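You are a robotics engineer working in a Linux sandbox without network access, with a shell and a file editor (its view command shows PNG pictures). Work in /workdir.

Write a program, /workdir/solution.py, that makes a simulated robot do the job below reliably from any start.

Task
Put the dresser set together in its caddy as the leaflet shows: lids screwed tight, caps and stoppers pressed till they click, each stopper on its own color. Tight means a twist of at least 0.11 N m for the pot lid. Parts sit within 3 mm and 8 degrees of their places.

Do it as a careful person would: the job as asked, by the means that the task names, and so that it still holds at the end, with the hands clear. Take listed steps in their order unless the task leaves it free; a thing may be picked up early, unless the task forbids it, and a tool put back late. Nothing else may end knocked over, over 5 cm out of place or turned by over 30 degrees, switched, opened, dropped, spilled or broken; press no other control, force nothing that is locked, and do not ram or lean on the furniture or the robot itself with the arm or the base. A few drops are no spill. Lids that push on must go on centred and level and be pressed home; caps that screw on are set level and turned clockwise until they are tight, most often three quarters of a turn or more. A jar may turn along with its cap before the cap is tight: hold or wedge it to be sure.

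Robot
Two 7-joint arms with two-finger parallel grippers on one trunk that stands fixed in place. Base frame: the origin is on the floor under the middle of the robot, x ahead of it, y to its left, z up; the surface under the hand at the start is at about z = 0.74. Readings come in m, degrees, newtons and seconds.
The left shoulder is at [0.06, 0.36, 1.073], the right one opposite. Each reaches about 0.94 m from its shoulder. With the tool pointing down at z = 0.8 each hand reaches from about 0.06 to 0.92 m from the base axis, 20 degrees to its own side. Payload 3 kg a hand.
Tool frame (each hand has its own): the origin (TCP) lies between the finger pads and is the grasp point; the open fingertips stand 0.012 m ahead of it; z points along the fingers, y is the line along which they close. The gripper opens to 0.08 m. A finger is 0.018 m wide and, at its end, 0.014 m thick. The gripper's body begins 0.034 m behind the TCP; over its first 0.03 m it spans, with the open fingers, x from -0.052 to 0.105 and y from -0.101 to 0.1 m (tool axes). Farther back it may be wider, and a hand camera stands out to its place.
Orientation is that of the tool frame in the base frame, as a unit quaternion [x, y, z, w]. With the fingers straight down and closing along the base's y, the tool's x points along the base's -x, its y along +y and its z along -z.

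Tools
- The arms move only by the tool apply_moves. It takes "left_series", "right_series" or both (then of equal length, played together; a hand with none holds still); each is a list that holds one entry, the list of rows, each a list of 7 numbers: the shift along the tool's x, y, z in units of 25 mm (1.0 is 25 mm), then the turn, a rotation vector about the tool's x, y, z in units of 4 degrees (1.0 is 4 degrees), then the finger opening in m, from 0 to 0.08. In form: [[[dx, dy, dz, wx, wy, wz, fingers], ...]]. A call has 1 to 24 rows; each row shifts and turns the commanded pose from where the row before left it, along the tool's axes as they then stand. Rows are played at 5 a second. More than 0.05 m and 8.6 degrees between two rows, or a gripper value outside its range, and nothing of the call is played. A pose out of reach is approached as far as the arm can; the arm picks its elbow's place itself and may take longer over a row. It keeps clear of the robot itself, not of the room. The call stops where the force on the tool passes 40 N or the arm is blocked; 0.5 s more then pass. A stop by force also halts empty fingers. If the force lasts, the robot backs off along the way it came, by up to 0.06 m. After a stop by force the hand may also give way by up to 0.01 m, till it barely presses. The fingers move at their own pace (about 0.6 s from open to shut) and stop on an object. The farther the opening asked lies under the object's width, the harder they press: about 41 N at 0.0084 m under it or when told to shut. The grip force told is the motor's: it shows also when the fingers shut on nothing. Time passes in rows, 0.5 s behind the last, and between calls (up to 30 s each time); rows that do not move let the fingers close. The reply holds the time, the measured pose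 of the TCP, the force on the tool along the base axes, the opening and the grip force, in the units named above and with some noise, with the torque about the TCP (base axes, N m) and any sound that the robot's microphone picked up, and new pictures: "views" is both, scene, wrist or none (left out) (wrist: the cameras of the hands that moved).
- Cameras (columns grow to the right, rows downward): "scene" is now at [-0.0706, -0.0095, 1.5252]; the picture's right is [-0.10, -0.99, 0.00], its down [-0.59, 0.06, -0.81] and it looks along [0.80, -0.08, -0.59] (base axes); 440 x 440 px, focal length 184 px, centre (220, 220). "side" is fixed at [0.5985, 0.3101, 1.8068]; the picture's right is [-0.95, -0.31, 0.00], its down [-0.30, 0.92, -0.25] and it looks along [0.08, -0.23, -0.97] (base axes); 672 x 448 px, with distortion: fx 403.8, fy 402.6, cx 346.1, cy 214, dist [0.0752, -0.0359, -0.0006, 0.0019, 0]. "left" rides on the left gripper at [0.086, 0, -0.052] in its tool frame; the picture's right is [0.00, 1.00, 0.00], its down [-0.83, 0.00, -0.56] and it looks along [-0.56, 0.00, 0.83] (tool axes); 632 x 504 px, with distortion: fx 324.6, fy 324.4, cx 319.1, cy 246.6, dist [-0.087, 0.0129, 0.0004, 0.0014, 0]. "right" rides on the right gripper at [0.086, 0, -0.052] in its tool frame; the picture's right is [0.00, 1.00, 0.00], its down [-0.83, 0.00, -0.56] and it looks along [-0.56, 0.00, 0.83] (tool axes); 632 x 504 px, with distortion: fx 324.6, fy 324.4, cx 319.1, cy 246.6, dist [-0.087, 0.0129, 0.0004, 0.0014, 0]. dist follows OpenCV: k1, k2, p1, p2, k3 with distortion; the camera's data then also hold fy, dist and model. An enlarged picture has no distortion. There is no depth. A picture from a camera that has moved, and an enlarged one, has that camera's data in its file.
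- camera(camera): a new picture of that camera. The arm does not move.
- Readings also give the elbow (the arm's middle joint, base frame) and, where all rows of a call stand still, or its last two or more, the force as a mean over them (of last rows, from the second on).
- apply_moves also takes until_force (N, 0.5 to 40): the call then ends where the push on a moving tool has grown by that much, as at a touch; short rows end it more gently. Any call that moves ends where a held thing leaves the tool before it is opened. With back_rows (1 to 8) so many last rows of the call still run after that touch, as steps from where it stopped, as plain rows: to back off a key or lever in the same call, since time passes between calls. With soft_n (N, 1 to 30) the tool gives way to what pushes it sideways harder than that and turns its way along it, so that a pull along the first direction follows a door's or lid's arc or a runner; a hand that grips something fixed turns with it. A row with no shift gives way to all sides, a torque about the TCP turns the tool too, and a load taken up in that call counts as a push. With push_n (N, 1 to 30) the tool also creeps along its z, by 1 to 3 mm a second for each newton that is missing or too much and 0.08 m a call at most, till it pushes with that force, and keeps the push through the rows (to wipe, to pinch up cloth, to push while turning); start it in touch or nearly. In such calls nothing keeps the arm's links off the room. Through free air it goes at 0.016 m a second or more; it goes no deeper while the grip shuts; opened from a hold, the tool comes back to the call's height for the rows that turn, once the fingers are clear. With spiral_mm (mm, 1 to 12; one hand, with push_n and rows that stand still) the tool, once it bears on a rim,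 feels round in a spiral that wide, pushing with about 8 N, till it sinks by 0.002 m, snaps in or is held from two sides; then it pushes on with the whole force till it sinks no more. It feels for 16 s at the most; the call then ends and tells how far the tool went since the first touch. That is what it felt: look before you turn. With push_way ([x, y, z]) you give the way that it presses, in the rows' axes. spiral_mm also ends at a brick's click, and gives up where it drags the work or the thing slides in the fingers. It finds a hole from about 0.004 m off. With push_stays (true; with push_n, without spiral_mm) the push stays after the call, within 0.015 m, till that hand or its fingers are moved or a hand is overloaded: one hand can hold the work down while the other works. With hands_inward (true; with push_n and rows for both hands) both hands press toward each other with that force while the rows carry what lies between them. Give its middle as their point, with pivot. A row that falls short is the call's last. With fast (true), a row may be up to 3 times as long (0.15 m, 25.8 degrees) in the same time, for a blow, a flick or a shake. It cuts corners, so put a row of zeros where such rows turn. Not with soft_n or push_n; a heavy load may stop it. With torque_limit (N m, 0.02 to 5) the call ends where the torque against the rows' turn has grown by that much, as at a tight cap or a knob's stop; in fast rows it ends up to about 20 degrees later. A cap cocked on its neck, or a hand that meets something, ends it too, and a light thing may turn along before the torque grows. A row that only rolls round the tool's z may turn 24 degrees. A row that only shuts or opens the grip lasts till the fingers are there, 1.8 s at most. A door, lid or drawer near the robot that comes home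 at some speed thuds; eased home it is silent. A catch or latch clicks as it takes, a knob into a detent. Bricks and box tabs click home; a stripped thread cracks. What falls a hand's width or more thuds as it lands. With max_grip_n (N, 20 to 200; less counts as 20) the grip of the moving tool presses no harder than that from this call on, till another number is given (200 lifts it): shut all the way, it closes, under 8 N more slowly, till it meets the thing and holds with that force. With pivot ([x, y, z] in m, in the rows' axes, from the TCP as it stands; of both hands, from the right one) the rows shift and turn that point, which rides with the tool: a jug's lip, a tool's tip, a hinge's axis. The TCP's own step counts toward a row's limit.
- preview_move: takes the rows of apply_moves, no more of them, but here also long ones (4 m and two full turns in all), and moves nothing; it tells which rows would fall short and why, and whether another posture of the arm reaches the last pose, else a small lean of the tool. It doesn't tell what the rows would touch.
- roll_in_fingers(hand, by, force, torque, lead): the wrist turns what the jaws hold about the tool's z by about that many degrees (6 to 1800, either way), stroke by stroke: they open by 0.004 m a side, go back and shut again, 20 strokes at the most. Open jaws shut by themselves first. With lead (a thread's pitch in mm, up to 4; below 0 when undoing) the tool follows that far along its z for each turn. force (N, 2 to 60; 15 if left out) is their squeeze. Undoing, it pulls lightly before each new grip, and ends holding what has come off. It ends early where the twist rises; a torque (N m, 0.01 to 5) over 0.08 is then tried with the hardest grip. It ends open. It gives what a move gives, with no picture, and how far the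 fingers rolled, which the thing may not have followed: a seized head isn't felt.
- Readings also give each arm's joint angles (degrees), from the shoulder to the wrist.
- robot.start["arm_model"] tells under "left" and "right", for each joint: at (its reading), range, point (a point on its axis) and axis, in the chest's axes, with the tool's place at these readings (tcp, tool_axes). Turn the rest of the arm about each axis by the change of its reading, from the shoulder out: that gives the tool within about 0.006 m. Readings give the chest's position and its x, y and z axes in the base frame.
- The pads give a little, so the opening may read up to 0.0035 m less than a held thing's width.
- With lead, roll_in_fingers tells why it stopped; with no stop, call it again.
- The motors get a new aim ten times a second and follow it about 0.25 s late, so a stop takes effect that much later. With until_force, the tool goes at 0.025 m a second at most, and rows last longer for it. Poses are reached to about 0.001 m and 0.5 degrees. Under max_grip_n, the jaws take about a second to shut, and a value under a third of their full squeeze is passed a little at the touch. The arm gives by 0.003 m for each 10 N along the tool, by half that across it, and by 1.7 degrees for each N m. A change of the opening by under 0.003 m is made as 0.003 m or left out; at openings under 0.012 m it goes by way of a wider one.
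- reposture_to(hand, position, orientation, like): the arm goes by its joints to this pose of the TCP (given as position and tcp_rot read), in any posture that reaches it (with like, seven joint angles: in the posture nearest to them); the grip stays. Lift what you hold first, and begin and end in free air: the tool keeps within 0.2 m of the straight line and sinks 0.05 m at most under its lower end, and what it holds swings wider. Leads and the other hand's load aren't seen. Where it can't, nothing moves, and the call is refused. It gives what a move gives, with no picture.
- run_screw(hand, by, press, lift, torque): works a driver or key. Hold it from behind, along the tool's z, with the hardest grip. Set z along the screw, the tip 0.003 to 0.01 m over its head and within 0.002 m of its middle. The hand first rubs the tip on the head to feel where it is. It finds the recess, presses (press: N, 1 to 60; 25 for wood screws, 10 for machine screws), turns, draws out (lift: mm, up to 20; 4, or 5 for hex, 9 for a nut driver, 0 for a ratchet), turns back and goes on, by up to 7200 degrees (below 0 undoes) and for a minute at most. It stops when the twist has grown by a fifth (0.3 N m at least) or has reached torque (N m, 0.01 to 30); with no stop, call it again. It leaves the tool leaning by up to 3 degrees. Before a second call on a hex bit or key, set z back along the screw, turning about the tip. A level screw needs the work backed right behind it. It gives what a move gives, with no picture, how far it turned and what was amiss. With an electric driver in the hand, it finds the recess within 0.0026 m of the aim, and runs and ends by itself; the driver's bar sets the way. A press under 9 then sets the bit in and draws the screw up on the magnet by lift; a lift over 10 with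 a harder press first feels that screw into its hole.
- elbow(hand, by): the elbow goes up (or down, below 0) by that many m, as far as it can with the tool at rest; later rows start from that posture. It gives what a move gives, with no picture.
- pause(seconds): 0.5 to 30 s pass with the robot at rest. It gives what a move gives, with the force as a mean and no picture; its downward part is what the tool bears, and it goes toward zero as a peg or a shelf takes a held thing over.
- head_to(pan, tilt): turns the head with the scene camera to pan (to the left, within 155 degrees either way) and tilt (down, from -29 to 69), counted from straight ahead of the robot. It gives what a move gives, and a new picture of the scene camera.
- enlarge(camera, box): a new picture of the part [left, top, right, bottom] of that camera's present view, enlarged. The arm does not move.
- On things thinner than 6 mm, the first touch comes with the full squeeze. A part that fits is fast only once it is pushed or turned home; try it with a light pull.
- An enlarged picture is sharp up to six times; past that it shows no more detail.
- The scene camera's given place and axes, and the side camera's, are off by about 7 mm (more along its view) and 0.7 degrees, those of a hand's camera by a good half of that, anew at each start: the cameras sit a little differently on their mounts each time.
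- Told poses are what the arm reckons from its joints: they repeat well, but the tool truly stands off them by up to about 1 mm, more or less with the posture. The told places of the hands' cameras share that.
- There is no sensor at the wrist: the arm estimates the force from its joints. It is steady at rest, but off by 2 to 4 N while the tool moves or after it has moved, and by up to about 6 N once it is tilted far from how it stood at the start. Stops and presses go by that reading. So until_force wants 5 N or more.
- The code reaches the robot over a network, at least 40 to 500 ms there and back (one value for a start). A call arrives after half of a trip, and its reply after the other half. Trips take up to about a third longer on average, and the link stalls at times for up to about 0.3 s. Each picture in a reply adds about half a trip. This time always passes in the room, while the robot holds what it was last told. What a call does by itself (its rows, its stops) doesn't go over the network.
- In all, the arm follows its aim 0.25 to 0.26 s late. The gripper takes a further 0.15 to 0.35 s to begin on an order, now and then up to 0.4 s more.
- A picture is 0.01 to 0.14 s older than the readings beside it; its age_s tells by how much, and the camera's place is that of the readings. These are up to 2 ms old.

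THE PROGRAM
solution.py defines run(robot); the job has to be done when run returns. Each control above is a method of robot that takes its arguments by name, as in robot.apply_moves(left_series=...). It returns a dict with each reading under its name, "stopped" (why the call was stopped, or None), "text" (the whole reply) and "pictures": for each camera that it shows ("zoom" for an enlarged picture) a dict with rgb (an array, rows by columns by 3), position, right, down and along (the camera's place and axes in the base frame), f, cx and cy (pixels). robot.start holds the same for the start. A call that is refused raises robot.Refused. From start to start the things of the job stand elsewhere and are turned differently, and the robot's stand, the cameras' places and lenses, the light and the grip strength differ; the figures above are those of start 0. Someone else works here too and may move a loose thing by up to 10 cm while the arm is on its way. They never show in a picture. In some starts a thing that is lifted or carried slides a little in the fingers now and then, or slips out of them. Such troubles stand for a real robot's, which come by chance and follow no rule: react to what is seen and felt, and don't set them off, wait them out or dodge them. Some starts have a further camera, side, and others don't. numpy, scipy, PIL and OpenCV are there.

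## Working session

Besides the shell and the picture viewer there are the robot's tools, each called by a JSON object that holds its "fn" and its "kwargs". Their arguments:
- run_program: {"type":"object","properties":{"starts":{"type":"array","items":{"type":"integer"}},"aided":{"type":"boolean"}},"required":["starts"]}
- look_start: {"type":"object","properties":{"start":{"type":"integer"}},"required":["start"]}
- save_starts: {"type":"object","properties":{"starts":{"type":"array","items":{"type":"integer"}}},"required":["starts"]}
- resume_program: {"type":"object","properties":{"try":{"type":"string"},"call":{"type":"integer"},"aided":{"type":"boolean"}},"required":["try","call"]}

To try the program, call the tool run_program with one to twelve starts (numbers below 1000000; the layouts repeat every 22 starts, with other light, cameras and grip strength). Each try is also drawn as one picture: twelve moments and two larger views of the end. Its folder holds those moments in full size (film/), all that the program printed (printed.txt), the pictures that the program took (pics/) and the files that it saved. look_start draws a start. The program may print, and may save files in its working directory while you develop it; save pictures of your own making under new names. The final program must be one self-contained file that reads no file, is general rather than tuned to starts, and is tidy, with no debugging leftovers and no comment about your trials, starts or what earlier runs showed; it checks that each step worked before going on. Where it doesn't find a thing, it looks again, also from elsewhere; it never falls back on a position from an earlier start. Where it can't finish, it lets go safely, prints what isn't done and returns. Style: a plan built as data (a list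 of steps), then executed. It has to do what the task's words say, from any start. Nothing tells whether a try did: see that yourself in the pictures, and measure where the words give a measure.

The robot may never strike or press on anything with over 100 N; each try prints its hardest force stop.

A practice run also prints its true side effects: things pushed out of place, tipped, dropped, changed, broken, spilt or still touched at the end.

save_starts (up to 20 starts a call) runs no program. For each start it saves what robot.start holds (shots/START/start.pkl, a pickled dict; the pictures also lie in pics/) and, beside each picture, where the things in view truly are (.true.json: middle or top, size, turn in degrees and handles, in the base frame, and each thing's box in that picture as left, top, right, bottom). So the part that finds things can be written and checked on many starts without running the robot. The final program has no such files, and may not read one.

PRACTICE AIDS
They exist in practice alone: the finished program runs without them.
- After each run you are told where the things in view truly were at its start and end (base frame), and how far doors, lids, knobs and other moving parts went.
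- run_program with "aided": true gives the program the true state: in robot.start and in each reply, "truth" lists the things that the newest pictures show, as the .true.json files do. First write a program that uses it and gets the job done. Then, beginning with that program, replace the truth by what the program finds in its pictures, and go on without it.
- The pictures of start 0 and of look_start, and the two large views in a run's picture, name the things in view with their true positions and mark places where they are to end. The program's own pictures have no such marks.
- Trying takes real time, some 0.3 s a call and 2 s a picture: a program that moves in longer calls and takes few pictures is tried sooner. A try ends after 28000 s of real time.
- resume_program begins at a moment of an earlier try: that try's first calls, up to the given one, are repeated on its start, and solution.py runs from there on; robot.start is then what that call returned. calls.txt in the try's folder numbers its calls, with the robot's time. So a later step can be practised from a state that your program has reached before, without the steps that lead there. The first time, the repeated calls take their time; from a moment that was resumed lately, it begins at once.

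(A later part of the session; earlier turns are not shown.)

```bash
cd /workdir && cat src/40_arms.py src/50_bench.py
```

```text
# --------------------------------------------------------------------- arms

POINTING_DOWN = np.diag([1.0, -1.0, -1.0])
FINGERTIP = 11 * MM
GENTLE_GRIP, FULL_GRIP = 20, 200
HAND_BODY = Shape(Block((-24, -102, -56), (24, 102, -34), 4), Block((-32, -102, -106), (32, 102, -52), 8),
                  Block((-53, -18, -90), (-24, 18, -44)), Block((24, -21, -106), (105, 21, -52), 6),
                  Block((64, -19, -76), (86, 19, -40), 2), Block((-46, -46, -290), (46, 46, -100), 30))
WRIST = Shape(Block((-57, -115, -57), (57, 115, 57), 52))


@functools.lru_cache(maxsize=None)
def fingers_at(millimetres):
    """The two fingers in the tool frame at this opening."""
    solids = []
    for side, (inner, outer, wide, back, tip) in itertools.product(
            (-1, 1), ((0, 14, 9, -8.5, 11), (7, 20, 10, -18, -8.5), (12, 27, 11, -36, -18))):
        ends = sorted((side * (millimetres / 2 + inner), side * (millimetres / 2 + outer)))
        solids.append(Block((-wide, ends[0], back), (wide, ends[1], tip)))
    return Shape(*solids)


def tool_pose(position, heading, tilt=0.0):
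    """The tool pointing down with its camera toward heading, then tilted so that the camera rises."""
    return frame(position, turn("z", heading) @ turn("y", -tilt) @ POINTING_DOWN)


def camera_pose(picture):
    axes = np.transpose([picture["right"], picture["down"], picture["along"]])
    return frame(picture["position"], Rotation.from_matrix(axes).as_matrix())


class Mishap(Exception):
    """Something didn't go as expected; the step may be tried again."""


class Linkage:
    """What an arm can reach, reckoned with its elbow up in the plane through shoulder and wrist."""

    def __init__(self, start, side):
        model = start["arm_model"][side]
        chest = frame(start["chest position"], np.transpose(start["chest axes"]))
        points, axes = carry(chest, model["point"]), unit(np.array(model["axis"]) @ chest[:3, :3].T)
        self.first = chest @ frame(model["tcp"], Rotation.from_matrix(np.transpose(model["tool_axes"])).as_matrix())
        self.shoulder, elbow, wrist = points[1], points[3], points[5]
        self.upper, self.fore = np.linalg.norm(elbow - self.shoulder), np.linalg.norm(wrist - elbow)
        self.skew = math.acos(abs(unit(wrist - elbow) @ axes[4]))
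        x, y, self.ahead = -carry(inverse(self.first), wrist)
        self.aside = math.hypot(x, y)
        self.sense = np.sign(axes[6] @ self.first[:3, 2])
        self.roll_range = np.array(model["range"][6])
        self.roll_zero = model["at"][6] + self.sense * math.degrees(math.atan2(y, x))

    def posture(self, pose):
        """For a tool pose: the wrist's pose, the reach to spare (m), the wrist's bend and its roll (degrees)."""
        axis = pose[:3, 2]
        flange = pose[:3, 3] - self.ahead * axis
        forearm = outward = unit((flange - self.shoulder) * [1, 1, 0])
        for _ in range(4):
            side = unit(forearm - (forearm @ axis) * axis)
            wrist = flange - self.aside * side
            span = np.linalg.norm(wrist - self.shoulder)
            way = (wrist - self.shoulder) / span
            dip = self.skew + math.acos(min(1, (span ** 2 + self.fore ** 2 - self.upper ** 2) / (2 * span * self.fore)))
            forearm = math.cos(dip) * way + math.sin(dip) * unit(way[2] * way - UP)
        bend = math.degrees(math.acos(np.clip(forearm @ axis, -1, 1))) * (1 if side @ outward > 0 else -1)
        roll = self.roll_zero - self.sense * math.degrees(math.atan2(side @ pose[:3, 1], side @ pose[:3, 0]))
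        roll = self.roll_range.mean() + wrap(roll - self.roll_range.mean())
        housing = frame(wrist, np.transpose([side, np.cross(axis, side), axis]))
        return housing, self.upper + self.fore - span, bend, roll

    def strain(self, pose):
        """How awkward a pose is for the arm; infinite if it can't take it."""
        _, spare, bend, roll = self.posture(pose)
        stop = np.abs(roll - self.roll_range).min()
        if spare < 3 * MM or bend < 14 or stop < 10 or not self.roll_range[0] < roll < self.roll_range[1]:
            return np.inf
        return (max(0, 35 - spare / MM) / 12) ** 2 + (max(0, 35 - bend) / 12) ** 2 + max(0, 30 - stop) / 10

    def glide(self, a, b, step):
        """Poses from a to b; the tool rolls the way round that its last joint allows."""
        swing = Rotation.align_vectors([b[:3, 2]], [a[:3, 2]])[0]
        rest = (swing.as_matrix() @ a[:3, :3]).T @ b[:3, :3]
        twist = math.degrees(math.atan2(rest[1, 0], rest[0, 0]))
        twist += 360 * round((self.sense * (self.posture(b)[3] - self.posture(a)[3]) - twist) / 360)
        count = math.ceil(max(gap_between(a, b) / step, math.hypot(math.degrees(swing.magnitude()), twist) / 8, 1))
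        return [frame(a[:3, 3] + share * (b[:3, 3] - a[:3, 3]),
                      (swing ** share).as_matrix() @ a[:3, :3] @ turn("z", share * twist))
                for share in np.arange(1, count + 1) / count]


class Hand:
    """One arm with its gripper and camera."""

    def __init__(self, robot, side):
        self.robot, self.side = robot, side
        self.linkage = Linkage(robot.start, side)
        self.told_mount = inverse(self.linkage.first) @ camera_pose(robot.start["pictures"][side])
        self.mount, self.bias, self.grey = self.told_mount, np.zeros(3), None
        self.clicks = 0
        self.note(robot.start)
        self.fingers = min(self.opening, 0.08)

    def note(self, reply):
        def reading(name):
            return reply[f"{self.side}_{name}"]

        self.pose = frame(reading("position") + self.bias, Rotation.from_quat(reading("tcp_rot")).as_matrix())
        self.opening, self.roll = reading("opening"), reading("joint angles")[6]
        self.force, self.torque = np.array(reading("ft_force")), np.array(reading("ft_torque"))
        self.clicks += "snap" in reply.get("heard", "")
        self.reply = reply
        return reply

    def play(self, poses, **options):
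        """Steps through the poses from where the tool stands; returns why it was stopped, if it was."""
        rows = []
        for a, b in zip([self.pose] + poses, poses):
            step = inverse(a) @ b
            spin = Rotation.from_matrix(step[:3, :3]).as_rotvec(degrees=True)
            rows.append([float(v) for v in (*step[:3, 3] / 0.025, *spin / 4, self.fingers)])
        views = options.pop("views", "none")
        while rows:
            batch, rows = rows[:24], rows[24:]
            self.note(self.robot.apply_moves(**{f"{self.side}_series": [batch]}, **options,
                                             views="none" if rows else views))
            if self.reply["stopped"]:
                break
        return self.reply["stopped"]

    def move(self, goal, step=0.045, **options):
        return self.play(self.linkage.glide(self.pose, goal, step), **options)

    def set_fingers(self, opening, squeeze=GENTLE_GRIP):
        self.fingers = min(opening, 0.08)
        self.play([self.pose], max_grip_n=squeeze)

    def push(self, force):
        """Presses straight down with that force for a moment; what is over 30 N comes from going deeper."""
        self.play([self.pose] * 8, push_n=min(force, 30), push_way=[float(v) for v in -self.pose[2, :3]])
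        if force > 30:
            self.move(raised(self.pose, -0.008), step=0.001, until_force=force - 30)

    def screw(self, degrees, torque):
        """Turns what is between the fingers clockwise; returns whether it was the torque that ended it."""
        self.note(self.robot.roll_in_fingers(hand=self.side, by=degrees, force=30, torque=torque, lead=3))
        self.fingers = min(self.opening, 0.08)
        return "rose to the torque" in self.reply["text"]

    def view(self):
        """What the hand's camera shows now."""
        picture = (self.reply.get("pictures") or {}).get(self.side)
        if picture is None:
            self.play([self.pose], views="wrist")
            picture = self.reply["pictures"][self.side]
        # The picture's axes are told more finely than the tool's quaternion.
        self.pose = frame(self.pose[:3, 3], (camera_pose(picture) @ inverse(self.told_mount))[:3, :3])
        view = View(picture, self.pose, self.mount, fingers_at(round(self.opening / MM)), self.grey)
        self.grey = view.grey
        return view

    def looking_at(self, point, heading, tilt, distance):
        """The tool pose from which the camera has the point a little above its picture's middle."""
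        pose = tool_pose((0, 0, 0), heading, tilt)
        return shifted(pose, point - carry(pose @ self.mount, unit(np.array([0, -0.12, 1])) * distance))

    def calibrate(self, views, poses):
        """Finds the camera's true seat on the hand, and the arm's error in height, from fits of the caddy
        in several views. Returns the caddy's pose and the error (pixels) that is left."""
        marks = grid((-135, 0, 135), (-75, 0, 75), [23]) * MM
        seen = [carry(inverse(view.pose) @ pose, marks) for view, pose in zip(views, poses)]
        guess = upright(*np.mean([pose[:2, 3] for pose in poses], 0), TABLE, yaw_of(poses[0]))
        spread = np.r_[np.diag(slack((5, 5, 5), (0.5, 0.5, 0.5))), np.diag(slack((20, 20, 2), (0, 0, 3)))]

        def unpack(x):
            step = x * spread
            return nudged(self.told_mount, step[:6], self.told_mount[:3, 3]), nudged(guess, step[6:], guess[:3, 3])

        def errors(x):
            mount, caddy = unpack(x)
            due = [carry(inverse(view.tool @ mount) @ caddy, marks) for view in views]
            return np.r_[(unit(np.array(due)) - unit(np.array(seen))).ravel() * views[0].focal[0], 0.5 * x]

        answer = least_squares(errors, np.zeros(12))
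        self.mount, caddy = unpack(answer.x)
        rise = TABLE - caddy[2, 3]
        self.bias, self.pose = self.bias + rise * UP, raised(self.pose, rise)
        return raised(caddy, rise), np.sqrt(np.mean(answer.fun[:-12] ** 2))
# ------------------------------------------------------- what is known to be where

CRUISE = TABLE + 0.135


class Thing:
    """A thing whose pose is kept relative to what carries it: another thing, a hand or (None) the table."""

    def __init__(self, name, kind):
        self.name, self.kind, self.shape = name, kind, kind.shape
        self.base = self.local = self.grip = None
        self.lost = True

    @property
    def pose(self):
        return self.local if self.base is None else self.base.pose @ self.local

    @property
    def known(self):
        return not self.lost and (not isinstance(self.base, Thing) or self.base.known)

    def put(self, pose, base):
        self.base, self.local, self.lost = base, pose if base is None else inverse(base.pose) @ pose, False

    def lose(self, why):
        """Keeps the last pose only as a hint for the search; returns the mishap to raise."""
        if isinstance(self.base, Hand):
            self.put(self.pose, None)
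        self.lost = True
        return Mishap(f"the {self.name} {why}")


class Room:
    """The things as points, to tell how near a hand comes to them."""

    FAR = 0.02

    def __init__(self, things):
        clouds = [carry(thing.pose, thing.shape.skin) for thing in things]
        self.points = np.vstack([np.zeros((0, 3))] + clouds)
        self.owners = np.repeat(np.arange(len(clouds)), [len(cloud) for cloud in clouds])
        self.count = len(clouds)

    def gaps(self, bodies):
        """The least distance of the bodies (shape, pose) from each thing, and lastly from the table."""
        gaps = np.full(self.count + 1, self.FAR)
        for shape, pose in bodies:
            local = carry(inverse(pose), self.points)
            near = ((local > shape.low - self.FAR) & (local < shape.high + self.FAR)).all(1)
            local, owners = local[near], self.owners[near]
            for solid in shape.solids:
                near = ((local > solid.low - self.FAR) & (local < solid.high + self.FAR)).all(1)
                if near.any():
                    np.minimum.at(gaps, owners[near], solid.distance(local[near]))
            gaps[-1] = min(gaps[-1], (shape.skin @ pose[2, :3]).min() + pose[2, 3] - TABLE)
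        return gaps

    def hand_gaps(self, hand, tool, opening, load=None):
        bodies = [(fingers_at(round(opening / MM)), tool), (HAND_BODY, tool), (WRIST, hand.linkage.posture(tool)[0])]
        return self.gaps(bodies + ([(load.shape, tool @ load.local)] if load else []))

    def crowding(self, hand, tool, opening):
        """How cramped a tool pose is; infinite if the hand would touch something."""
        gaps = self.hand_gaps(hand, tool, opening) / MM
        return np.inf if gaps.min() < 1 else np.sum(np.maximum(8 - gaps, 0) ** 2) / 8


class Bench:
    """The things on the table, and the two hands that look for them and move among them."""

    def __init__(self, robot):
        self.hands = [Hand(robot, "left"), Hand(robot, "right")]
        kinds = {"caddy": CADDY, "board": BOARD, "leaflet": LEAFLET}
        for side in ("left", "right"):
            kinds.update({f"{side} pot": POT, f"{side} lid": LID, f"{side} lipstick": LIPSTICK, f"{side} cap": CAP})
        for colour in BOTTLES:
            kinds.update({f"{colour} bottle": BOTTLES[colour], f"{colour} stopper": STOPPERS[colour]})
        self.things = {name: Thing(name, kind) for name, kind in kinds.items()}
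        self.caddy, self.board = self.things["caddy"], self.things["board"]
        self.bare = np.zeros(CELLS.shape[:2])

    def known(self, *but):
        return [thing for thing in self.things.values() if thing.known and thing not in but]

    def missing(self):
        return [thing for thing in self.things.values() if thing.lost and thing.kind is not LEAFLET]

    def screens(self, *but):
        """What may hide a thing from a camera."""
        return [(thing.shape, thing.pose) for thing in self.known(*but)]

    def load(self, hand):
        return next((thing for thing in self.things.values() if thing.base is hand), None)

    def room(self, *but):
        return Room([thing for thing in self.known(*but) if thing.base not in self.hands])

    # Moving

    def way(self, hand, goal):
        """Poses that lead up, across as low as is safely possible, and down to the goal."""
        room, load, best, widest = self.room(), self.load(hand), None, 2 * MM
        low = max(hand.pose[2, 3], goal[2, 3], 0 if load else CRUISE)
        for rise in (0, 0.012, 0.025, 0.04, 0.06, 0.08, 0.11, 0.14, 0.18):
            ends = [raised(pose, max(0, min(low, 0.98) + rise - pose[2, 3])) for pose in (hand.pose, goal)]
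            gap = np.inf
            for pose in [ends[0]] + hand.linkage.glide(*ends, 0.02):
                gap = min(gap, room.hand_gaps(hand, pose, hand.fingers, load).min())
                if gap < widest:
                    break
            else:
                best, widest = ends, gap
            if widest > 17 * MM:
                break
        if best is None:
            raise Mishap("no free way for the hand")
        stops = [hand.pose, *best, goal]
        legs = [(a, b) for a, b in zip(stops, stops[1:]) if not np.allclose(a, b, atol=1e-5)]
        return [pose for a, b in legs for pose in hand.linkage.glide(a, b, 0.03 if load else 0.045)]

    def go(self, hand, goal, views="none"):
        for _ in range(2):
            stopped = hand.play(self.way(hand, goal) + [goal], views=views)
            self.check_load(hand)
            if stopped:
                raise Mishap(f"the {hand.side} hand was stopped: {stopped}")
            if gap_between(hand.pose, goal) < 4 * MM and angle_between(hand.pose, goal) < 2:
                return
        raise Mishap(f"the {hand.side} hand didn't get to its place")

    def park(self, hand):
        rest = tool_pose(hand.linkage.shoulder * [1, 1.4, 1] + [0.34, 0, -0.07], 180)
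        if offset_between(hand.pose, rest) > 0.03:
            self.go(hand, rest)

    def look_from(self, hand, goal, opening=0.08):
        """Takes the hand to the goal, the other one being out of its way, and returns its camera's view."""
        for other in self.hands:
            if other is not hand:
                self.park(other)
        if not self.load(hand):
            hand.fingers = min(opening, 0.08)
        self.go(hand, goal, "wrist")
        return hand.view()

    def check_load(self, hand):
        load = self.load(hand)
        if load and (hand.opening < 6 * MM or "left the tool" in (hand.reply["stopped"] or "")):
            raise load.lose("slipped out of the fingers")

    # Looking

    def viewpoints(self, hand, point, distance, count):
        """Tool poses from which the camera sees the point: the handiest, and others as unlike as can be."""
        room, options = self.room(), []
        inward = unit((hand.linkage.shoulder - point) * [1, 1, 0])
        for heading, tilt, short in itertools.product(range(0, 360, 30), (0, 18, -15), (0, 0.2, 0.4)):
            pose = hand.looking_at(point + inward * short * distance, heading, tilt, distance)
            cost = hand.linkage.strain(pose) + 4 * short + abs(tilt) / 30
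            if cost < 4 and room.hand_gaps(hand, pose, 0.08).min() >= Room.FAR:
                options.append((cost, pose))
        chosen = []
        while options and len(chosen) < count:
            def appeal(option):
                cost, pose = option
                unlike = [angle_between(pose, other) + 1.5 * math.degrees(np.linalg.norm(pose[:3, 2] - other[:3, 2]))
                          for other in chosen]
                return min(unlike, default=-angle_between(pose, hand.pose) / 3) - 15 * cost

            chosen.append(max(options, key=appeal)[1])
        return chosen

    def overviews(self):
        """Views from high up over the table, more and more of it."""
        left, right = self.hands
        for hand, x, y, heading, tilt in ((right, 0.76, -0.2, 180, 12), (left, 0.76, 0.2, 180, 12),
                                          (right, 0.85, -0.35, 150, 0), (left, 0.85, 0.35, 210, 0),
                                          (right, 0.68, -0.05, 230, 10), (left, 0.68, 0.05, 130, 10),
                                          (right, 0.65, -0.45, 180, 15), (left, 0.65, 0.45, 180, 15)):
            yield self.look_from(hand, hand.looking_at(np.array([x, y, TABLE]), heading, tilt, 0.44))

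    def views_of(self, point):
        """Nearer views of the table round a point."""
        for hand in sorted(self.hands, key=lambda each: np.linalg.norm(each.linkage.shoulder - point)):
            for goal in self.viewpoints(hand, point, 0.28, 3):
                yield self.look_from(hand, goal)

    def calibrate(self, hand):
        """Looks at the caddy from round about, to learn how the camera sits on the hand."""
        views, poses = [], []
        goals = self.viewpoints(hand, carry(self.caddy.pose, CADDY.shape.middle), 0.27, 5)
        for goal in sorted(goals, key=lambda pose: -hand.linkage.posture(pose)[3]):
            view = self.look_from(hand, goal)
            fit = fit_resting(view, CADDY, self.caddy.pose, self.screens(self.caddy), 22 * MM, 3, lift=6)
            fit = refine(view, CADDY, fit.pose, slack((5, 5, 5), (0.6, 0.6, 0.6)), self.screens(self.caddy), 3.0)
            if fit.good:
                views, poses = views + [view], poses + [fit.pose]
        if len(views) >= 4:
            pose, error = hand.calibrate(views, poses)
            if error < 1.0:
                self.caddy.put(pose, None)
                return True
        return False

    def find_caddy(self):
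        for view in self.overviews():
            fits = find(view, CADDY, upright(0, 0, TABLE), view.on_plane([view.centre], TABLE)[0], 0.4, lift=6)
            if fits:
                self.caddy.put(upright(*fits[0].pose[:2, 3], TABLE, yaw_of(fits[0].pose)), None)
                return view
        raise Mishap("the caddy is nowhere to be seen")

    def place_leaflet(self):
        hand = self.hands[1]
        for heading in (180, 205, 155):
            view = self.look_from(hand, hand.looking_at(self.caddy.pose[:3, 3] + [0.12, 0, 0], heading, -12, 0.46))
            pose = find_leaflet([view], self.caddy.pose)
            if pose is not None:
                return self.things["leaflet"].put(pose, None)

    def survey(self):
        """Calibrates both cameras and finds every thing."""
        for hand in reversed(self.hands):
            for attempt in range(3):
                if attempt or self.caddy.lost:
                    self.find_caddy()
                    self.place_leaflet()
                if self.calibrate(hand):
                    break
            else:
                raise Mishap(f"the {hand.side} camera couldn't be calibrated")
        for count, view in enumerate(self.overviews()):
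            self.bare = np.maximum(self.bare, bare_table(view, self.caddy.pose))
            self.take_stock(view)
            if count and not self.missing():
                break

    def search(self):
        """Looks for whatever is missing: round where it was last, then all over the table."""
        for thing in self.missing():
            near = () if thing.local is None else self.views_of(np.r_[thing.pose[:2, 3], TABLE])
            views = itertools.chain(near, self.overviews())
            while thing.lost:
                view = next(views, None)
                if view is None:
                    raise Mishap(f"the {thing.name} is nowhere to be seen")
                self.take_stock(view)

    def take_stock(self, view):
        """Enters the missing things that this view shows."""
        middle = view.on_plane([view.centre], TABLE)[0]
        for thing in self.missing():
            if not thing.lost or (thing.name in BOARD_PLACES and thing.local is None):
                continue
            if thing.base is not None and thing.base.known:
                fit = fit_resting(view, thing.kind, thing.pose, self.screens(), 5 * MM, 5, lift=2)
                if fit.good and fit.seen > 0.45:
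                    thing.put(fit.pose, thing.base)
                    continue
            fits = find(view, thing.kind, upright(0, 0, TABLE), middle, 0.4, self.screens())
            pose = next((fit.pose for fit in fits if self.is_free(thing.shape, fit.pose)), None)
            if pose is None:
                continue
            if thing is self.board and thing.local is None:
                self.stock_board(view, pose)
            elif thing is self.board:
                thing.put(min(pose, spun(pose, 180), key=lambda each: angle_between(each, thing.pose)), None)
            else:
                thing.put(pose, None)

    def is_free(self, shape, pose):
        """Whether a thing could be at this pose: on the table, not behind the leaflet, not inside another."""
        leaflet = self.things["leaflet"]
        if np.linalg.norm(CELLS[self.bare > 0] - pose[:3, 3], axis=1).min(initial=1) > 0.06 + shape.size / 2:
            return False
        if leaflet.known:
            across, behind, _ = carry(inverse(leaflet.pose), carry(pose, shape.middle))
            if behind > 0 and abs(across) < 0.3:
                return False
        return self.room().gaps([(shape, pose)])[:-1].min(initial=1) > -2 * MM

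    def stock_board(self, view, pose):
        """Enters the board and the small parts on it, as their colours show them to be laid out."""
        def layout(board, order):
            names = [f"{colour} stopper" for colour in order] + list(BOARD_PLACES)[3:]
            return [(self.things[name], board @ frame(np.multiply(place, MM)))
                    for name, place in zip(names, BOARD_PLACES.values())]

        options = itertools.product((pose, spun(pose, 180)), itertools.permutations(("pink", "green", "blue")))
        board, order = max(options, key=lambda each: sum(paint_at(view, thing.kind, place, ())[0]
                                                         for thing, place in layout(*each)))
        self.board.put(board, None)
        for thing, place in layout(board, order):
            thing.put(place, self.board)

    def follow(self, view, thing, least=0.2):
        """Measures a resting thing anew near where it was. Returns False if at least that share
        of it should be in view and it isn't there."""
        others, large = self.screens(thing), thing in (self.caddy, self.board)
        outline = Outline(view, thing.shape, thing.pose, others)
        if len(outline) < max(least * outline.total, 20):
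            return True
        guess = raised(thing.pose, TABLE - thing.pose[2, 3]) if large else thing.pose
        for reach in (1, 3) if thing.base is None else (0.6,):
            fit = fit_resting(view, thing.kind, guess, others, reach * 5 * MM, reach * (1.5 if large else 5), 0.5 * large)
            if fit.good:
                thing.put(fit.pose, thing.base)
                return True
        return False

    def follow_bases(self, view, thing):
        """Measures what the thing stands on; one that it half hides and that can't have moved far may go unseen."""
        if thing.base is not None and thing.base.base is None:
            self.confirm(view, thing.base)
        elif thing.base is not None:
            self.follow_bases(view, thing.base)
            self.follow(view, thing.base, 0.35)

    def confirm(self, view, thing, least=0.2):
        self.follow_bases(view, thing)
        if not self.follow(view, thing, least):
            raise thing.lose("isn't where it was")

    def review(self, view, thing):
        """Measures the loose things round this one."""
        for other in self.known(thing, self.caddy, self.board, self.things["leaflet"]):
            if other.base is None and offset_between(other.pose, thing.pose) < 0.17:
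                self.confirm(view, other, 0.8)

    def inspect(self, hand, view):
        """Measures how the hand holds its load."""
        load = self.load(hand)
        fit = fit_held(view, load.kind, load.grip)
        if not fit.good:
            raise Mishap(f"the {load.name} isn't seen between the fingers")
        load.put(fit.pose, hand)

    def check_seat(self, view, thing):
        """Makes sure that a thing sits in or on its base as deep as it is thought to."""
        self.follow_bases(view, thing)
        fit = refine(view, thing.kind, thing.pose, slack((0.6, 0.6, 3), (0, 0, 2)), self.screens(thing), 9.0)
        if not fit.good or offset_between(fit.pose, thing.pose) > 2.5 * MM:
            raise thing.lose("isn't in its place")
        if abs(fit.pose[2, 3] - thing.pose[2, 3]) > 2.5 * MM:
            thing.put(fit.pose, thing.base)
            raise Mishap(f"the {thing.name} isn't seated")
```

```bash
cd /workdir && cat src/60_grasps.py src/70_handling.py
```

```text
# ----------------------------------------------------------- choosing grasps

SPARE_OPENING = 8 * MM
RELAY_COST = 4.0
COST = operator.attrgetter("cost")


@dataclass(frozen=True)
class Grasp:
    """tool: the tool's pose in the thing's frame; width: the thing's width between the pads."""
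    tool: np.ndarray
    width: float
    cost: float


@dataclass(frozen=True)
class Route:
    """One hand takes a thing with a grasp and brings it to the pose `goal`."""
    cost: float
    hand: Hand = None
    grasp: Grasp = None
    goal: np.ndarray = None


@functools.cache
def grasps(kind):
    """All ways of taking a thing from above with a level closing line."""
    skin, found = np.vstack([solid.skin(2 * MM) for solid in kind.shape.solids]), []
    leans = [(tilt, 0) for tilt in (0, 14, -14, 26)] + list(itertools.product((35, 40, 44), (0, 5, 10, 15, 20)))
    for (rank, height), (tilt, short) in itertools.product(enumerate(kind.grips), leans):
        on_body = height * MM < kind.shape.solids[0].high[2] + 3 * MM
        for heading in range(0, 360, 90 if kind.period and on_body else 15):
            tool = tool_pose(turn("z", heading) @ (-short, 0, height) * MM, heading, tilt)
            points = carry(inverse(tool), skin)
            x, y, z = np.abs(points[:, 0]), 2 * np.abs(points[:, 1]), points[:, 2]
            width = y[(x < 9 * MM) & (z < 11 * MM)].max(initial=0)
            on_pads = y[(x < 7 * MM) & (np.abs(z - MM) < 8 * MM)].max(initial=0)
            widest = y[np.abs(skin[:, 2] - height * MM) < 9 * MM].max()
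            if on_pads > 0.88 * widest and HAND_BODY.distance(points).min() > 2 * MM:
                cost = (abs(tilt) / 16) ** 1.3 + 0.5 * short + (short / 10) ** 4 + (0.7 * rank if on_body else 3)
                found.append(Grasp(tool, width, cost))
    return found


def fingertips_on(kind):
    """All ways of putting the shut fingers' tips on a thing's top."""
    return [Grasp(tool_pose(UP * kind.shape.height, heading, tilt) @ frame((0, 0, -FINGERTIP)), 0.0, abs(tilt))
            for heading in range(0, 360, 15) for tilt in (0, 7, -7, 14)]


def likenesses(kind, pose, free=False):
    """The pose in all the turns that look the same, or in any turn if that is free."""
    return [spun(pose, a) for a in range(0, 360, 15 if free or not kind.period else kind.period)]


def best_route(room, hands, options, start, goals):
    """The handiest way to take a thing at the pose `start` and hold it at one of the poses `goals`."""
    memory = {}

    def recall(what, hand, tool, *more):
        key = what, hand, (np.round(tool, 4) + 0.0).tobytes(), more
        if key not in memory:
            memory[key] = what(hand, tool, *more)
        return memory[key]

    def posture(hand, tool):
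        return hand.linkage.strain(tool), hand.linkage.posture(tool)[3]

    def routes(tier):
        for hand, grasp in itertools.product(hands, tier):
            strain, roll = recall(posture, hand, start @ grasp.tool)
            for goal in goals if strain < np.inf else ():
                end_strain, end_roll = recall(posture, hand, goal @ grasp.tool)
                turning = (abs(roll - hand.roll) + abs(end_roll - roll)) / 250
                yield Route(grasp.cost + strain + end_strain + turning, hand, grasp, goal)

    best = Route(np.inf)
    for least, tier in itertools.groupby(sorted(options, key=COST), COST):
        if least >= best.cost:
            break
        for route in sorted(routes(tier), key=COST):
            if route.cost >= best.cost:
                break
            cost = route.cost + sum(recall(room.crowding, route.hand, pose @ route.grasp.tool,
                                           round(route.grasp.width + SPARE_OPENING, 3)) for pose in (start, route.goal))
            if cost < best.cost:
                best = Route(cost, route.hand, route.grasp, route.goal)
    return best


def free_spots(bench, thing, reaches, count):
    """Places on the bare table for the thing, roomy and near enough to each of reaches: (point, distance)."""
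    radius = np.linalg.norm(thing.shape.high[:2])
    points = CELLS[bench.bare > radius]
    cost = np.maximum(radius + 0.015 - bench.bare[bench.bare > radius], 0) / 0.01
    for other in bench.known(thing):
        gap = other.shape.distance(carry(inverse(other.pose), points + 0.012 * UP)) - radius
        cost += np.where(gap < 0.012, np.inf, (np.maximum(0.045 - gap, 0) / 0.015) ** 2)
    for point, distance in reaches:
        cost += np.maximum(np.linalg.norm((points - point)[:, :2], axis=1) - distance, 0) / 0.04
    spots = []
    while len(spots) < count and cost.min(initial=np.inf) < np.inf:
        spots.append(points[cost.argmin()])
        cost[np.linalg.norm(points - spots[-1], axis=1) < 0.05] = np.inf
    return spots


def plan_route(bench, thing, target):
    """The next leg of the thing's way to the target, and whether it is the last: where no hand
    reaches both ends well, the thing is set down on the table between them."""
    room, options, goals = bench.room(thing), grasps(thing.kind), likenesses(thing.kind, target)
    if thing.base in bench.hands:
        hands, holds = [thing.base], [Grasp(inverse(thing.local), thing.base.opening, 0.0)]
    else:
        hands, holds = bench.hands, options
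    direct = best_route(room, hands, holds, thing.pose, goals)
    # A grasp at the very edge of the pads is good enough only for fetching a thing nearer.
    best, least = direct, direct.cost + (max(0, direct.grasp.cost - 5) if direct.hand else 0)
    if direct.cost > RELAY_COST + 2:
        nearest = [min(bench.hands, key=lambda hand: offset_between(frame(hand.linkage.shoulder), pose))
                   for pose in (thing.pose, target)]
        reaches = [(hand.linkage.shoulder, 0.72) for hand in nearest] + [(thing.pose[:3, 3], 0.1)]
        for spot in free_spots(bench, thing, reaches, 5):
            first = best_route(room, hands, holds, thing.pose, likenesses(thing.kind, frame(spot), True))
            if first.hand is not None:
                second = best_route(room, bench.hands, options, first.goal, goals)
                cost = first.cost + min(second.cost, 100) + RELAY_COST
                if cost < least:
                    best, least = first, cost
    if best.hand is None:
        raise Mishap(f"no hand can take the {thing.name}")
    return best, best is direct
# ----------------------------------------------------------------- handling


class Handler:
    """Takes things, carries them and sets them down."""

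    def __init__(self, bench):
        self.bench = bench

    def approach(self, thing, hand, grasp, opening):
        """Brings the hand to just above the thing, looking at it on the way; returns the tool's pose for the grasp."""
        bench = self.bench
        clear = carry(thing.pose, thing.shape.skin)[:, 2].max() + FINGERTIP + 10 * MM

        def above(height):
            tool = thing.pose @ grasp.tool
            return raised(tool, max(height - tool[2, 3], 8 * MM))

        view = bench.look_from(hand, above(max(CRUISE, clear + 0.03)), opening)
        bench.confirm(view, thing)
        bench.review(view, thing)
        hand.move(above(clear), step=0.015)
        bench.confirm(hand.view(), thing)
        return thing.pose @ grasp.tool

    def grip(self, thing, hand, grasp, squeeze=GENTLE_GRIP):
        goal = self.approach(thing, hand, grasp, grasp.width + SPARE_OPENING)
        if hand.move(goal, step=0.005, until_force=8):
            raise Mishap(f"the fingers met something on their way to the {thing.name}")
        hand.set_fingers(0.0, squeeze)
        if not grasp.width - 5 * MM < hand.opening < grasp.width + 2 * MM:
            raise Mishap(f"the fingers didn't close on the {thing.name}")

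    def take(self, thing, hand, grasp):
        self.grip(thing, hand, grasp)
        thing.put(thing.pose, hand)
        thing.grip = thing.local = shifted(thing.local, -carry(thing.local, thing.shape.middle) * (0, 1, 0))
        hand.move(raised(hand.pose, 0.02), step=0.007)
        self.bench.check_load(hand)

    def hover(self, thing, goal, base, depth):
        """Brings a held thing to just over the goal, and lines it up with base by sight; returns the goal as seen."""
        bench, hand = self.bench, thing.base
        place = goal if base is None else inverse(base.pose) @ goal

        def target():
            return place if base is None else base.pose @ place

        def measure(view):
            bench.inspect(hand, view)
            if base is not None:
                bench.confirm(view, base)

        measure(bench.look_from(hand, raised(target(), depth + 0.025) @ inverse(thing.local)))
        tool = target() @ inverse(thing.local)
        if hand.linkage.posture(tool)[1] < 0 or bench.room().hand_gaps(hand, tool, hand.opening).min() < -0.5 * MM:
            raise Mishap(f"the {thing.name} can't be set down as it is held")
        for _ in range(3):
            hand.move(raised(target(), depth + 0.005) @ inverse(thing.local), step=0.005)
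            bench.check_load(hand)
            measure(hand.view())
            if offset_between(thing.pose, target()) < (2 if base is None else 0.6) * MM:
                break
        return target()

    def set_down(self, thing, goal, base=None, depth=0.0):
        """Lowers a held thing till it touches, and lets go if it has got to the goal."""
        hand, target = thing.base, self.hover(thing, goal, base, depth)
        hand.move(raised(target, -3 * MM) @ inverse(thing.local), step=0.002, until_force=6)
        self.bench.check_load(hand)
        if thing.pose[2, 3] - target[2, 3] > 3 * MM:
            raise Mishap(f"the {thing.name} stuck on its way down")
        thing.put(target, base)
        self.withdraw(hand)

    def withdraw(self, hand):
        """Opens a hand that carries nothing, and raises it clear of the things."""
        if not self.bench.load(hand) and hand.fingers < hand.opening - 2 * MM:
            hand.set_fingers(hand.opening + SPARE_OPENING)
        if hand.pose[2, 3] < CRUISE + 0.03:
            hand.move(raised(hand.pose, 0.055), step=0.015)
            self.bench.check_load(hand)

    def bring(self, thing, base, place, depth):
        """Carries the thing, by way of the table if need be, to its place on base; returns the hand that did it."""
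        for _ in range(4):
            route, last = plan_route(self.bench, thing, base.pose @ place)
            if thing.base is not route.hand:
                self.take(thing, route.hand, route.grasp)
            if last:
                self.set_down(thing, route.goal, base, depth)
                return route.hand
            self.set_down(thing, route.goal)
        raise Mishap(f"the {thing.name} gets no nearer to its place")

    def put_aside(self, thing):
        """Lowers a held thing by touch onto the nearest bare table, and lets go of it."""
        hand = thing.base
        with contextlib.suppress(Mishap):
            for spot in free_spots(self.bench, thing, [(thing.pose[:3, 3], 0.0)], 1):
                self.bench.go(hand, shifted(hand.pose, spot + 0.03 * UP - thing.pose[:3, 3]))
        hand.move(raised(hand.pose, TABLE - 0.02 - thing.pose[2, 3]), step=0.003, until_force=6)
        thing.put(thing.pose, None)
        self.withdraw(hand)

    def handiest(self, thing, options):
        """The best hand, and the best of the options, for working on a thing where it is."""
        route = best_route(self.bench.room(thing), self.bench.hands, options, thing.pose, [thing.pose])
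        if route.hand is None:
            raise Mishap(f"no hand gets at the {thing.name}")
        return route.hand, route.grasp
```

```bash
cd /workdir && cat src/80_job.py dev/hooks.py dev/build.py dev/ed.py dev/sum.py
```

```text
# ------------------------------------------------------------------ the job


@dataclass(frozen=True)
class Step:
    """After the action, the part is at `place` in the frame of base, `depth` deep in or over it (mm)."""
    action: str
    part: str
    base: str
    place: tuple
    depth: float = 0


def into_pocket(part, pocket):
    return [Step("set", part, "caddy", (*POCKETS[pocket][:2], 8), 15)]


def onto(action, part, base, loose, home, depth):
    return [Step("set", part, base, (0, 0, loose), depth), Step(action, part, base, (0, 0, home))]


SIDES = ("left", "right")
PLAN = list(itertools.chain(
    *(into_pocket(f"{side} pot", f"{side} pot") for side in SIDES),
    *(onto("screw", f"{side} lid", f"{side} pot", 35, 30, 5) for side in SIDES),
    *(into_pocket(f"{colour} bottle", colour) for colour in ("green", "blue", "pink")),
    *(onto("press", f"{colour} stopper", f"{colour} bottle", 62, 60, 9) for colour in ("green", "blue", "pink")),
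    *(into_pocket(f"{side} lipstick", f"{side} lipstick") for side in SIDES),
    *(onto("press", f"{side} cap", f"{side} lipstick", 30, 28.4, 29) for side in SIDES)))

TRIES = 6
TWIST = 0.2
PUSHES = (12, 18, 24, 30, 36)


class Job:
    """Carries out the plan's steps. Each action raises a Mishap unless its check shows that it worked."""

    def __init__(self, robot):
        self.robot, self.bench = robot, Bench(robot)
        self.handler = Handler(self.bench)
        self.done, self.clicked = set(), set()

    def set(self, part, base, place, depth):
        self.clicked.discard(part)
        clicks = {hand: hand.clicks for hand in self.bench.hands}
        hand = self.handler.bring(part, base, place, depth)
        if hand.clicks > clicks[hand]:
            self.clicked.add(part)
        try:
            self.bench.check_seat(hand.view(), part)
        except Mishap:
            # A thing may cling to a finger; shutting the fingers shows that.
            hand.set_fingers(0.0)
            if hand.opening > 6 * MM:
                part.put(hand.pose @ part.grip, hand)
            raise

    def screw(self, part, base, place, _):
        hand, grasp = self.handler.handiest(part, [grasp for grasp in grasps(part.kind) if grasp.cost == 0])
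        self.handler.grip(part, hand, grasp, FULL_GRIP)
        hand.screw(720, 0.08)
        # Short turns from here on, so that the caddy can't be swung round.
        tight = any(hand.screw(25, TWIST) for _ in range(3)) and hand.screw(15, TWIST)
        self.handler.withdraw(hand)
        part.put(base.pose @ place, base)
        self.bench.check_seat(hand.view(), part)
        if not tight:
            raise Mishap(f"the {part.name} isn't tight")

    def press(self, part, base, place, _):
        hand, grasp = self.handler.handiest(part, fingertips_on(part.kind))
        goal, clicks = self.handler.approach(part, hand, grasp, 0.0), hand.clicks
        hand.move(raised(goal, -4 * MM), step=0.002, until_force=6)
        for force in PUSHES:
            hand.push(force)
            if hand.clicks > clicks or part in self.clicked:
                self.clicked.add(part)
                part.put(base.pose @ place, base)
                break
        self.handler.withdraw(hand)
        self.bench.check_seat(hand.view(), part)
        if part not in self.clicked:
            raise Mishap(f"the {part.name} didn't click")

    def pending(self):
        """The steps still to do, among them those of a part that has left its place."""
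        things = self.bench.things
        self.done = {step for step in self.done if things[step.part].base is things[step.base]}
        return [step for step in PLAN if step not in self.done]

    def next_step(self):
        self.bench.search()
        step, things = self.pending()[0], self.bench.things
        action = getattr(self, step.action)
        action(things[step.part], things[step.base], frame(np.multiply(step.place, MM)), step.depth * MM)
        self.done.add(step)

    def attempt(self, work):
        """Does the work, and after a mishap gets the hands clear and tries again."""
        for tries_left in reversed(range(TRIES)):
            try:
                return work()
            except (Mishap, self.robot.Refused):
                if not tries_left:
                    raise
            for hand in self.bench.hands:
                with contextlib.suppress(Mishap):
                    self.handler.withdraw(hand)

    def finish(self):
        """Leaves the hands empty and clear."""
        for hand in self.bench.hands:
            with contextlib.suppress(Mishap, self.robot.Refused):
                if self.bench.load(hand):
                    self.handler.put_aside(self.bench.load(hand))
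                self.handler.withdraw(hand)
                self.bench.park(hand)


def run(robot):
    job = Job(robot)
    try:
        job.attempt(job.bench.survey)
        while job.pending():
            job.attempt(job.next_step)
    except (Mishap, robot.Refused) as trouble:
        print(f"Stopped: {trouble}")
    job.finish()
    for step in job.pending():
        print(f"Not done: {step.action} the {step.part}")

# ======================= development hooks =======================
import pickle as _pk, time as _time
np.set_printoptions(suppress=True,precision=2,linewidth=200)
_LOG=open('log.txt','w',buffering=1); say=print
def log(*a): say(*a,file=_LOG)
_N={'view':0,'call':0,'verbose':False}
def _desc(p): return f"({p[0,3]*1e3:.1f},{p[1,3]*1e3:.1f},{p[2,3]*1e3:.1f}|{yaw_of(p):.1f},{lean_of(p):.1f})"
def _fd(f): return f"seen {f.seen:.2f} edges {f.edges:.2f} paint {f.paint:.2f}"
_view=Hand.view
def _v(self):
    v=_view(self); _N['view']+=1; v.n=_N['view']
    pic=dict(self.reply['pictures'][self.side]); cv2.imwrite(f"v{v.n:03d}.png",pic.pop('rgb')[:,:,::-1])
    b=_N.get('bench')
    state={n:(t.pose, getattr(t.base,'name',None) or getattr(t.base,'side',None),t.lost) for n,t in b.things.items() if t.local is not None} if b else None
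    _pk.dump(dict(pic=pic,tool=v.tool,mount=self.mount,opening=self.opening,grey=v.grey,side=self.side,truth=self.reply.get('truth'),state=state,bare=b.bare.astype(np.float16) if b.missing() else None),open(f"v{v.n:03d}.pkl",'wb'))
    log(f"    view {v.n} {self.side} call {_N['call']} t={self.reply['time']} tool {_desc(self.pose)}")
    return v
Hand.view=_v
_note=Hand.note
def _n(self,reply):
    r=_note(self,reply); _N['call']+= 'arm_model' not in reply; _N['t']=reply['time']
    ex=[l for l in reply['text'].split('\n') if l and not l.startswith(('time','left_','right_','chest','head pan','stops so far','pictures','It is shown')) and 'joints allow' not in l] if 'arm_model' not in reply else []
    if ex or _N.get('verbose'): log(f"    [{_N['call']}] t={reply['time']} {self.side} {_desc(self.pose)} F{self.force} T{self.torque*10}e-1 g{self.opening*1e3:.1f}/{reply[self.side+'_grasp_force']} j7 {self.roll}",[e.replace("the force on the tool changed by as much as was asked; the commanded pose now lies on the row's line, as far along as the tool got","UF")[:330] for e in ex])
    return r
Hand.note=_n
_binit=Bench.__init__
def _bi(self,robot):
    _binit(self,robot); _N['bench']=self
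Bench.__init__=_bi
_cal=Hand.calibrate
def _c(self,views,poses):
    r=_cal(self,views,poses); d=inverse(self.told_mount)@self.mount
    log('  calibrated',self.side,len(views),'views; mount',(self.mount-self.told_mount)[:3,3]*1e3,np.degrees(rotation_between(self.told_mount,self.mount)),'bias',round(self.bias[2]*1e3,2),'err',round(r[1],2),'caddy',_desc(r[0]))
    return r
Hand.calibrate=_c
_mi=Mishap.__init__
def _m(self,*a):
    log('  MISHAP',f"[{_N['call']}] v{_N['view']}",*a); _mi(self,*a)
Mishap.__init__=_m
def _dump(b):
    for n,t in b.things.items(): log('   ',n,_desc(t.pose) if t.local is not None else None,'LOST' if t.lost else '')
_follow=Bench.follow
def _f(self,view,thing,*a,**k):
    p=thing.pose; _N['fit']=None
    try: return _follow(self,view,thing,*a,**k)
    finally: log(f"      follow {thing.name}",f"d={(thing.pose-p)[:3,3]*1e3} -> {_desc(thing.pose)} {_fd(_N['fit'])}" if _N['fit'] else 'unseen')
Bench.follow=_f
_rf=refine
def refine(*a,**k):
    _N['fit']=_rf(*a,**k); return _N['fit']
_ho=Bench.check_seat
def _h(self,view,thing):
    base=thing.base
    try: return _ho(self,view,thing)
    finally: log(f"  HEIGHT {thing.name} {_desc(inverse(base.pose)@_N['fit'].pose)} {_fd(_N['fit'])}" if _N['fit'] else '  HEIGHT none')
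Bench.check_seat=_h
_ts=Bench.take_stock
def _t(self,view):
    m=self.missing(); t0=_time.process_time(); _ts(self,view)
    log(f"  STOCK v{view.n} {_time.process_time()-t0:.1f}s",[f"{t.name}{_desc(t.pose)}" for t in m if not t.lost and t.base is not self.board],'missing',[t.name for t in self.missing()])
Bench.take_stock=_t
_fh=fit_held
def fit_held(view,kind,grip):
    tool=view.tool; f=_fh(view,kind,grip); g=inverse(tool)@f.pose; d=(carry(g,kind.shape.middle)-carry(grip,kind.shape.middle))*1e3; r=np.degrees(rotation_between(grip,g))
    log(f"      held d={d} rot={r} -> {_desc(f.pose)} {_fd(f)}",'SLID' if np.abs(d).max()>3 or np.abs(r).max()>4 else ''); return f
_pr=plan_route
def plan_route(bench,thing,target):
    t0=_time.process_time(); r,last=_pr(bench,thing,target)
    log(f"  ROUTE {thing.name} {r.hand.side} cost {r.cost:.1f} h {r.grasp.tool[2,3]*1e3:.0f} w {r.grasp.width*1e3:.1f} pick {_desc(thing.pose@r.grasp.tool)} place {_desc(r.goal@r.grasp.tool)} last {last} {_time.process_time()-t0:.1f}s"); return r,last
_hv=Handler.hover
def _hov(self,*a,**k):
    _N['target']=_hv(self,*a,**k); _N['thing']=a[0]; return _N['target']
Handler.hover=_hov
_mv=Hand.move
def _mov(self,*a,**k):
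    r=_mv(self,*a,**k)
    if _N.get('target') is not None:
        t=_N['thing']; log(f"  LOWERED {t.name} d={(t.pose-_N['target'])[:3,3]*1e3} F={self.force}",'touch' if r else 'NO TOUCH'); _N['target']=None
    return r
Hand.move=_mov
def _wrap(name):
    f=getattr(Job,name)
    def g(self,part,*a):
        _N['verbose']=True; log(f"===== {name} {part.name} [{_N['call']}] t={_N['t']}"); return f(self,part,*a)
    setattr(Job,name,g)
for _x in ('set','screw','press'): _wrap(_x)
_run=run
def run(robot):
    try: _run(robot)
    finally: log('END',_N['call'],'calls',_N['view'],'views t',_N.get('t')); _dump(_N['bench'])
import glob,sys
parts=[open(f).read().strip('\n') for f in sorted(glob.glob('/workdir/src/*.py'))]
text='\n\n\n'.join(parts)+'\n'
for f in sys.argv[1:]: text+='\n'+open(f).read()
open('/workdir/solution.py','w').write(text); compile(text,'s','exec'); print(len(text.split('\n')),'lines')
def sub(f,a,b):
    f='/workdir/src/'+f if '/' not in f else f
    s=open(f).read(); assert s.count(a)==1,(f,a,s.count(a)); open(f,'w').write(s.replace(a,b))
def cut(f,a,b,new):
    """replace from the start of a up to (not including) b; b None = end of file"""
    f='/workdir/src/'+f if '/' not in f else f
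    s=open(f).read(); assert s.count(a)==1,(f,a,s.count(a)); i=s.index(a); j=len(s) if b is None else s.index(b,i+1)
    open(f,'w').write(s[:i]+new+s[j:])
import sys,glob,re,os
for d in sorted(sum((glob.glob(f'/workdir/runs/{a}*') for a in sys.argv[1:]),[])):
    if not os.path.exists(d+'/log.txt'): continue
    L=open(d+'/log.txt').read().split('\n'); print('##',os.path.basename(d),open(d+'/printed.txt').read().strip().replace('\n','; ')[:200])
    snaps=[];rolls=[];step='';lean=[]
    for l in L:
        if l.startswith('====='): step=l[6:].split(' [')[0]
        if 'MISHAP' in l or 'SLID' in l: print('  ',step,'|',l.strip()[:150])
        if 'heard' in l:
            if 'snap' in l: snaps.append(step[0]+re.search(r'F\[.*?(-?[\d.]+) *\]',l).group(1))
            else: print('  ',step,'|',l.strip()[:12],l[l.index('heard'):][:80])
        if re.search(r'rolled: (-?\d+)',l): rolls.append(re.search(r'rolled: (-?\d+)',l).group(1)+('t' if 'rose' in l else '?' if 'stopped' in l else ''))
        if 'ROUTE' in l and 'last False' in l: lean.append(step[4:])
        if l.startswith('END'): print('  ',l,'snaps',*snaps,'rolls',*rolls,'relays',lean)
```

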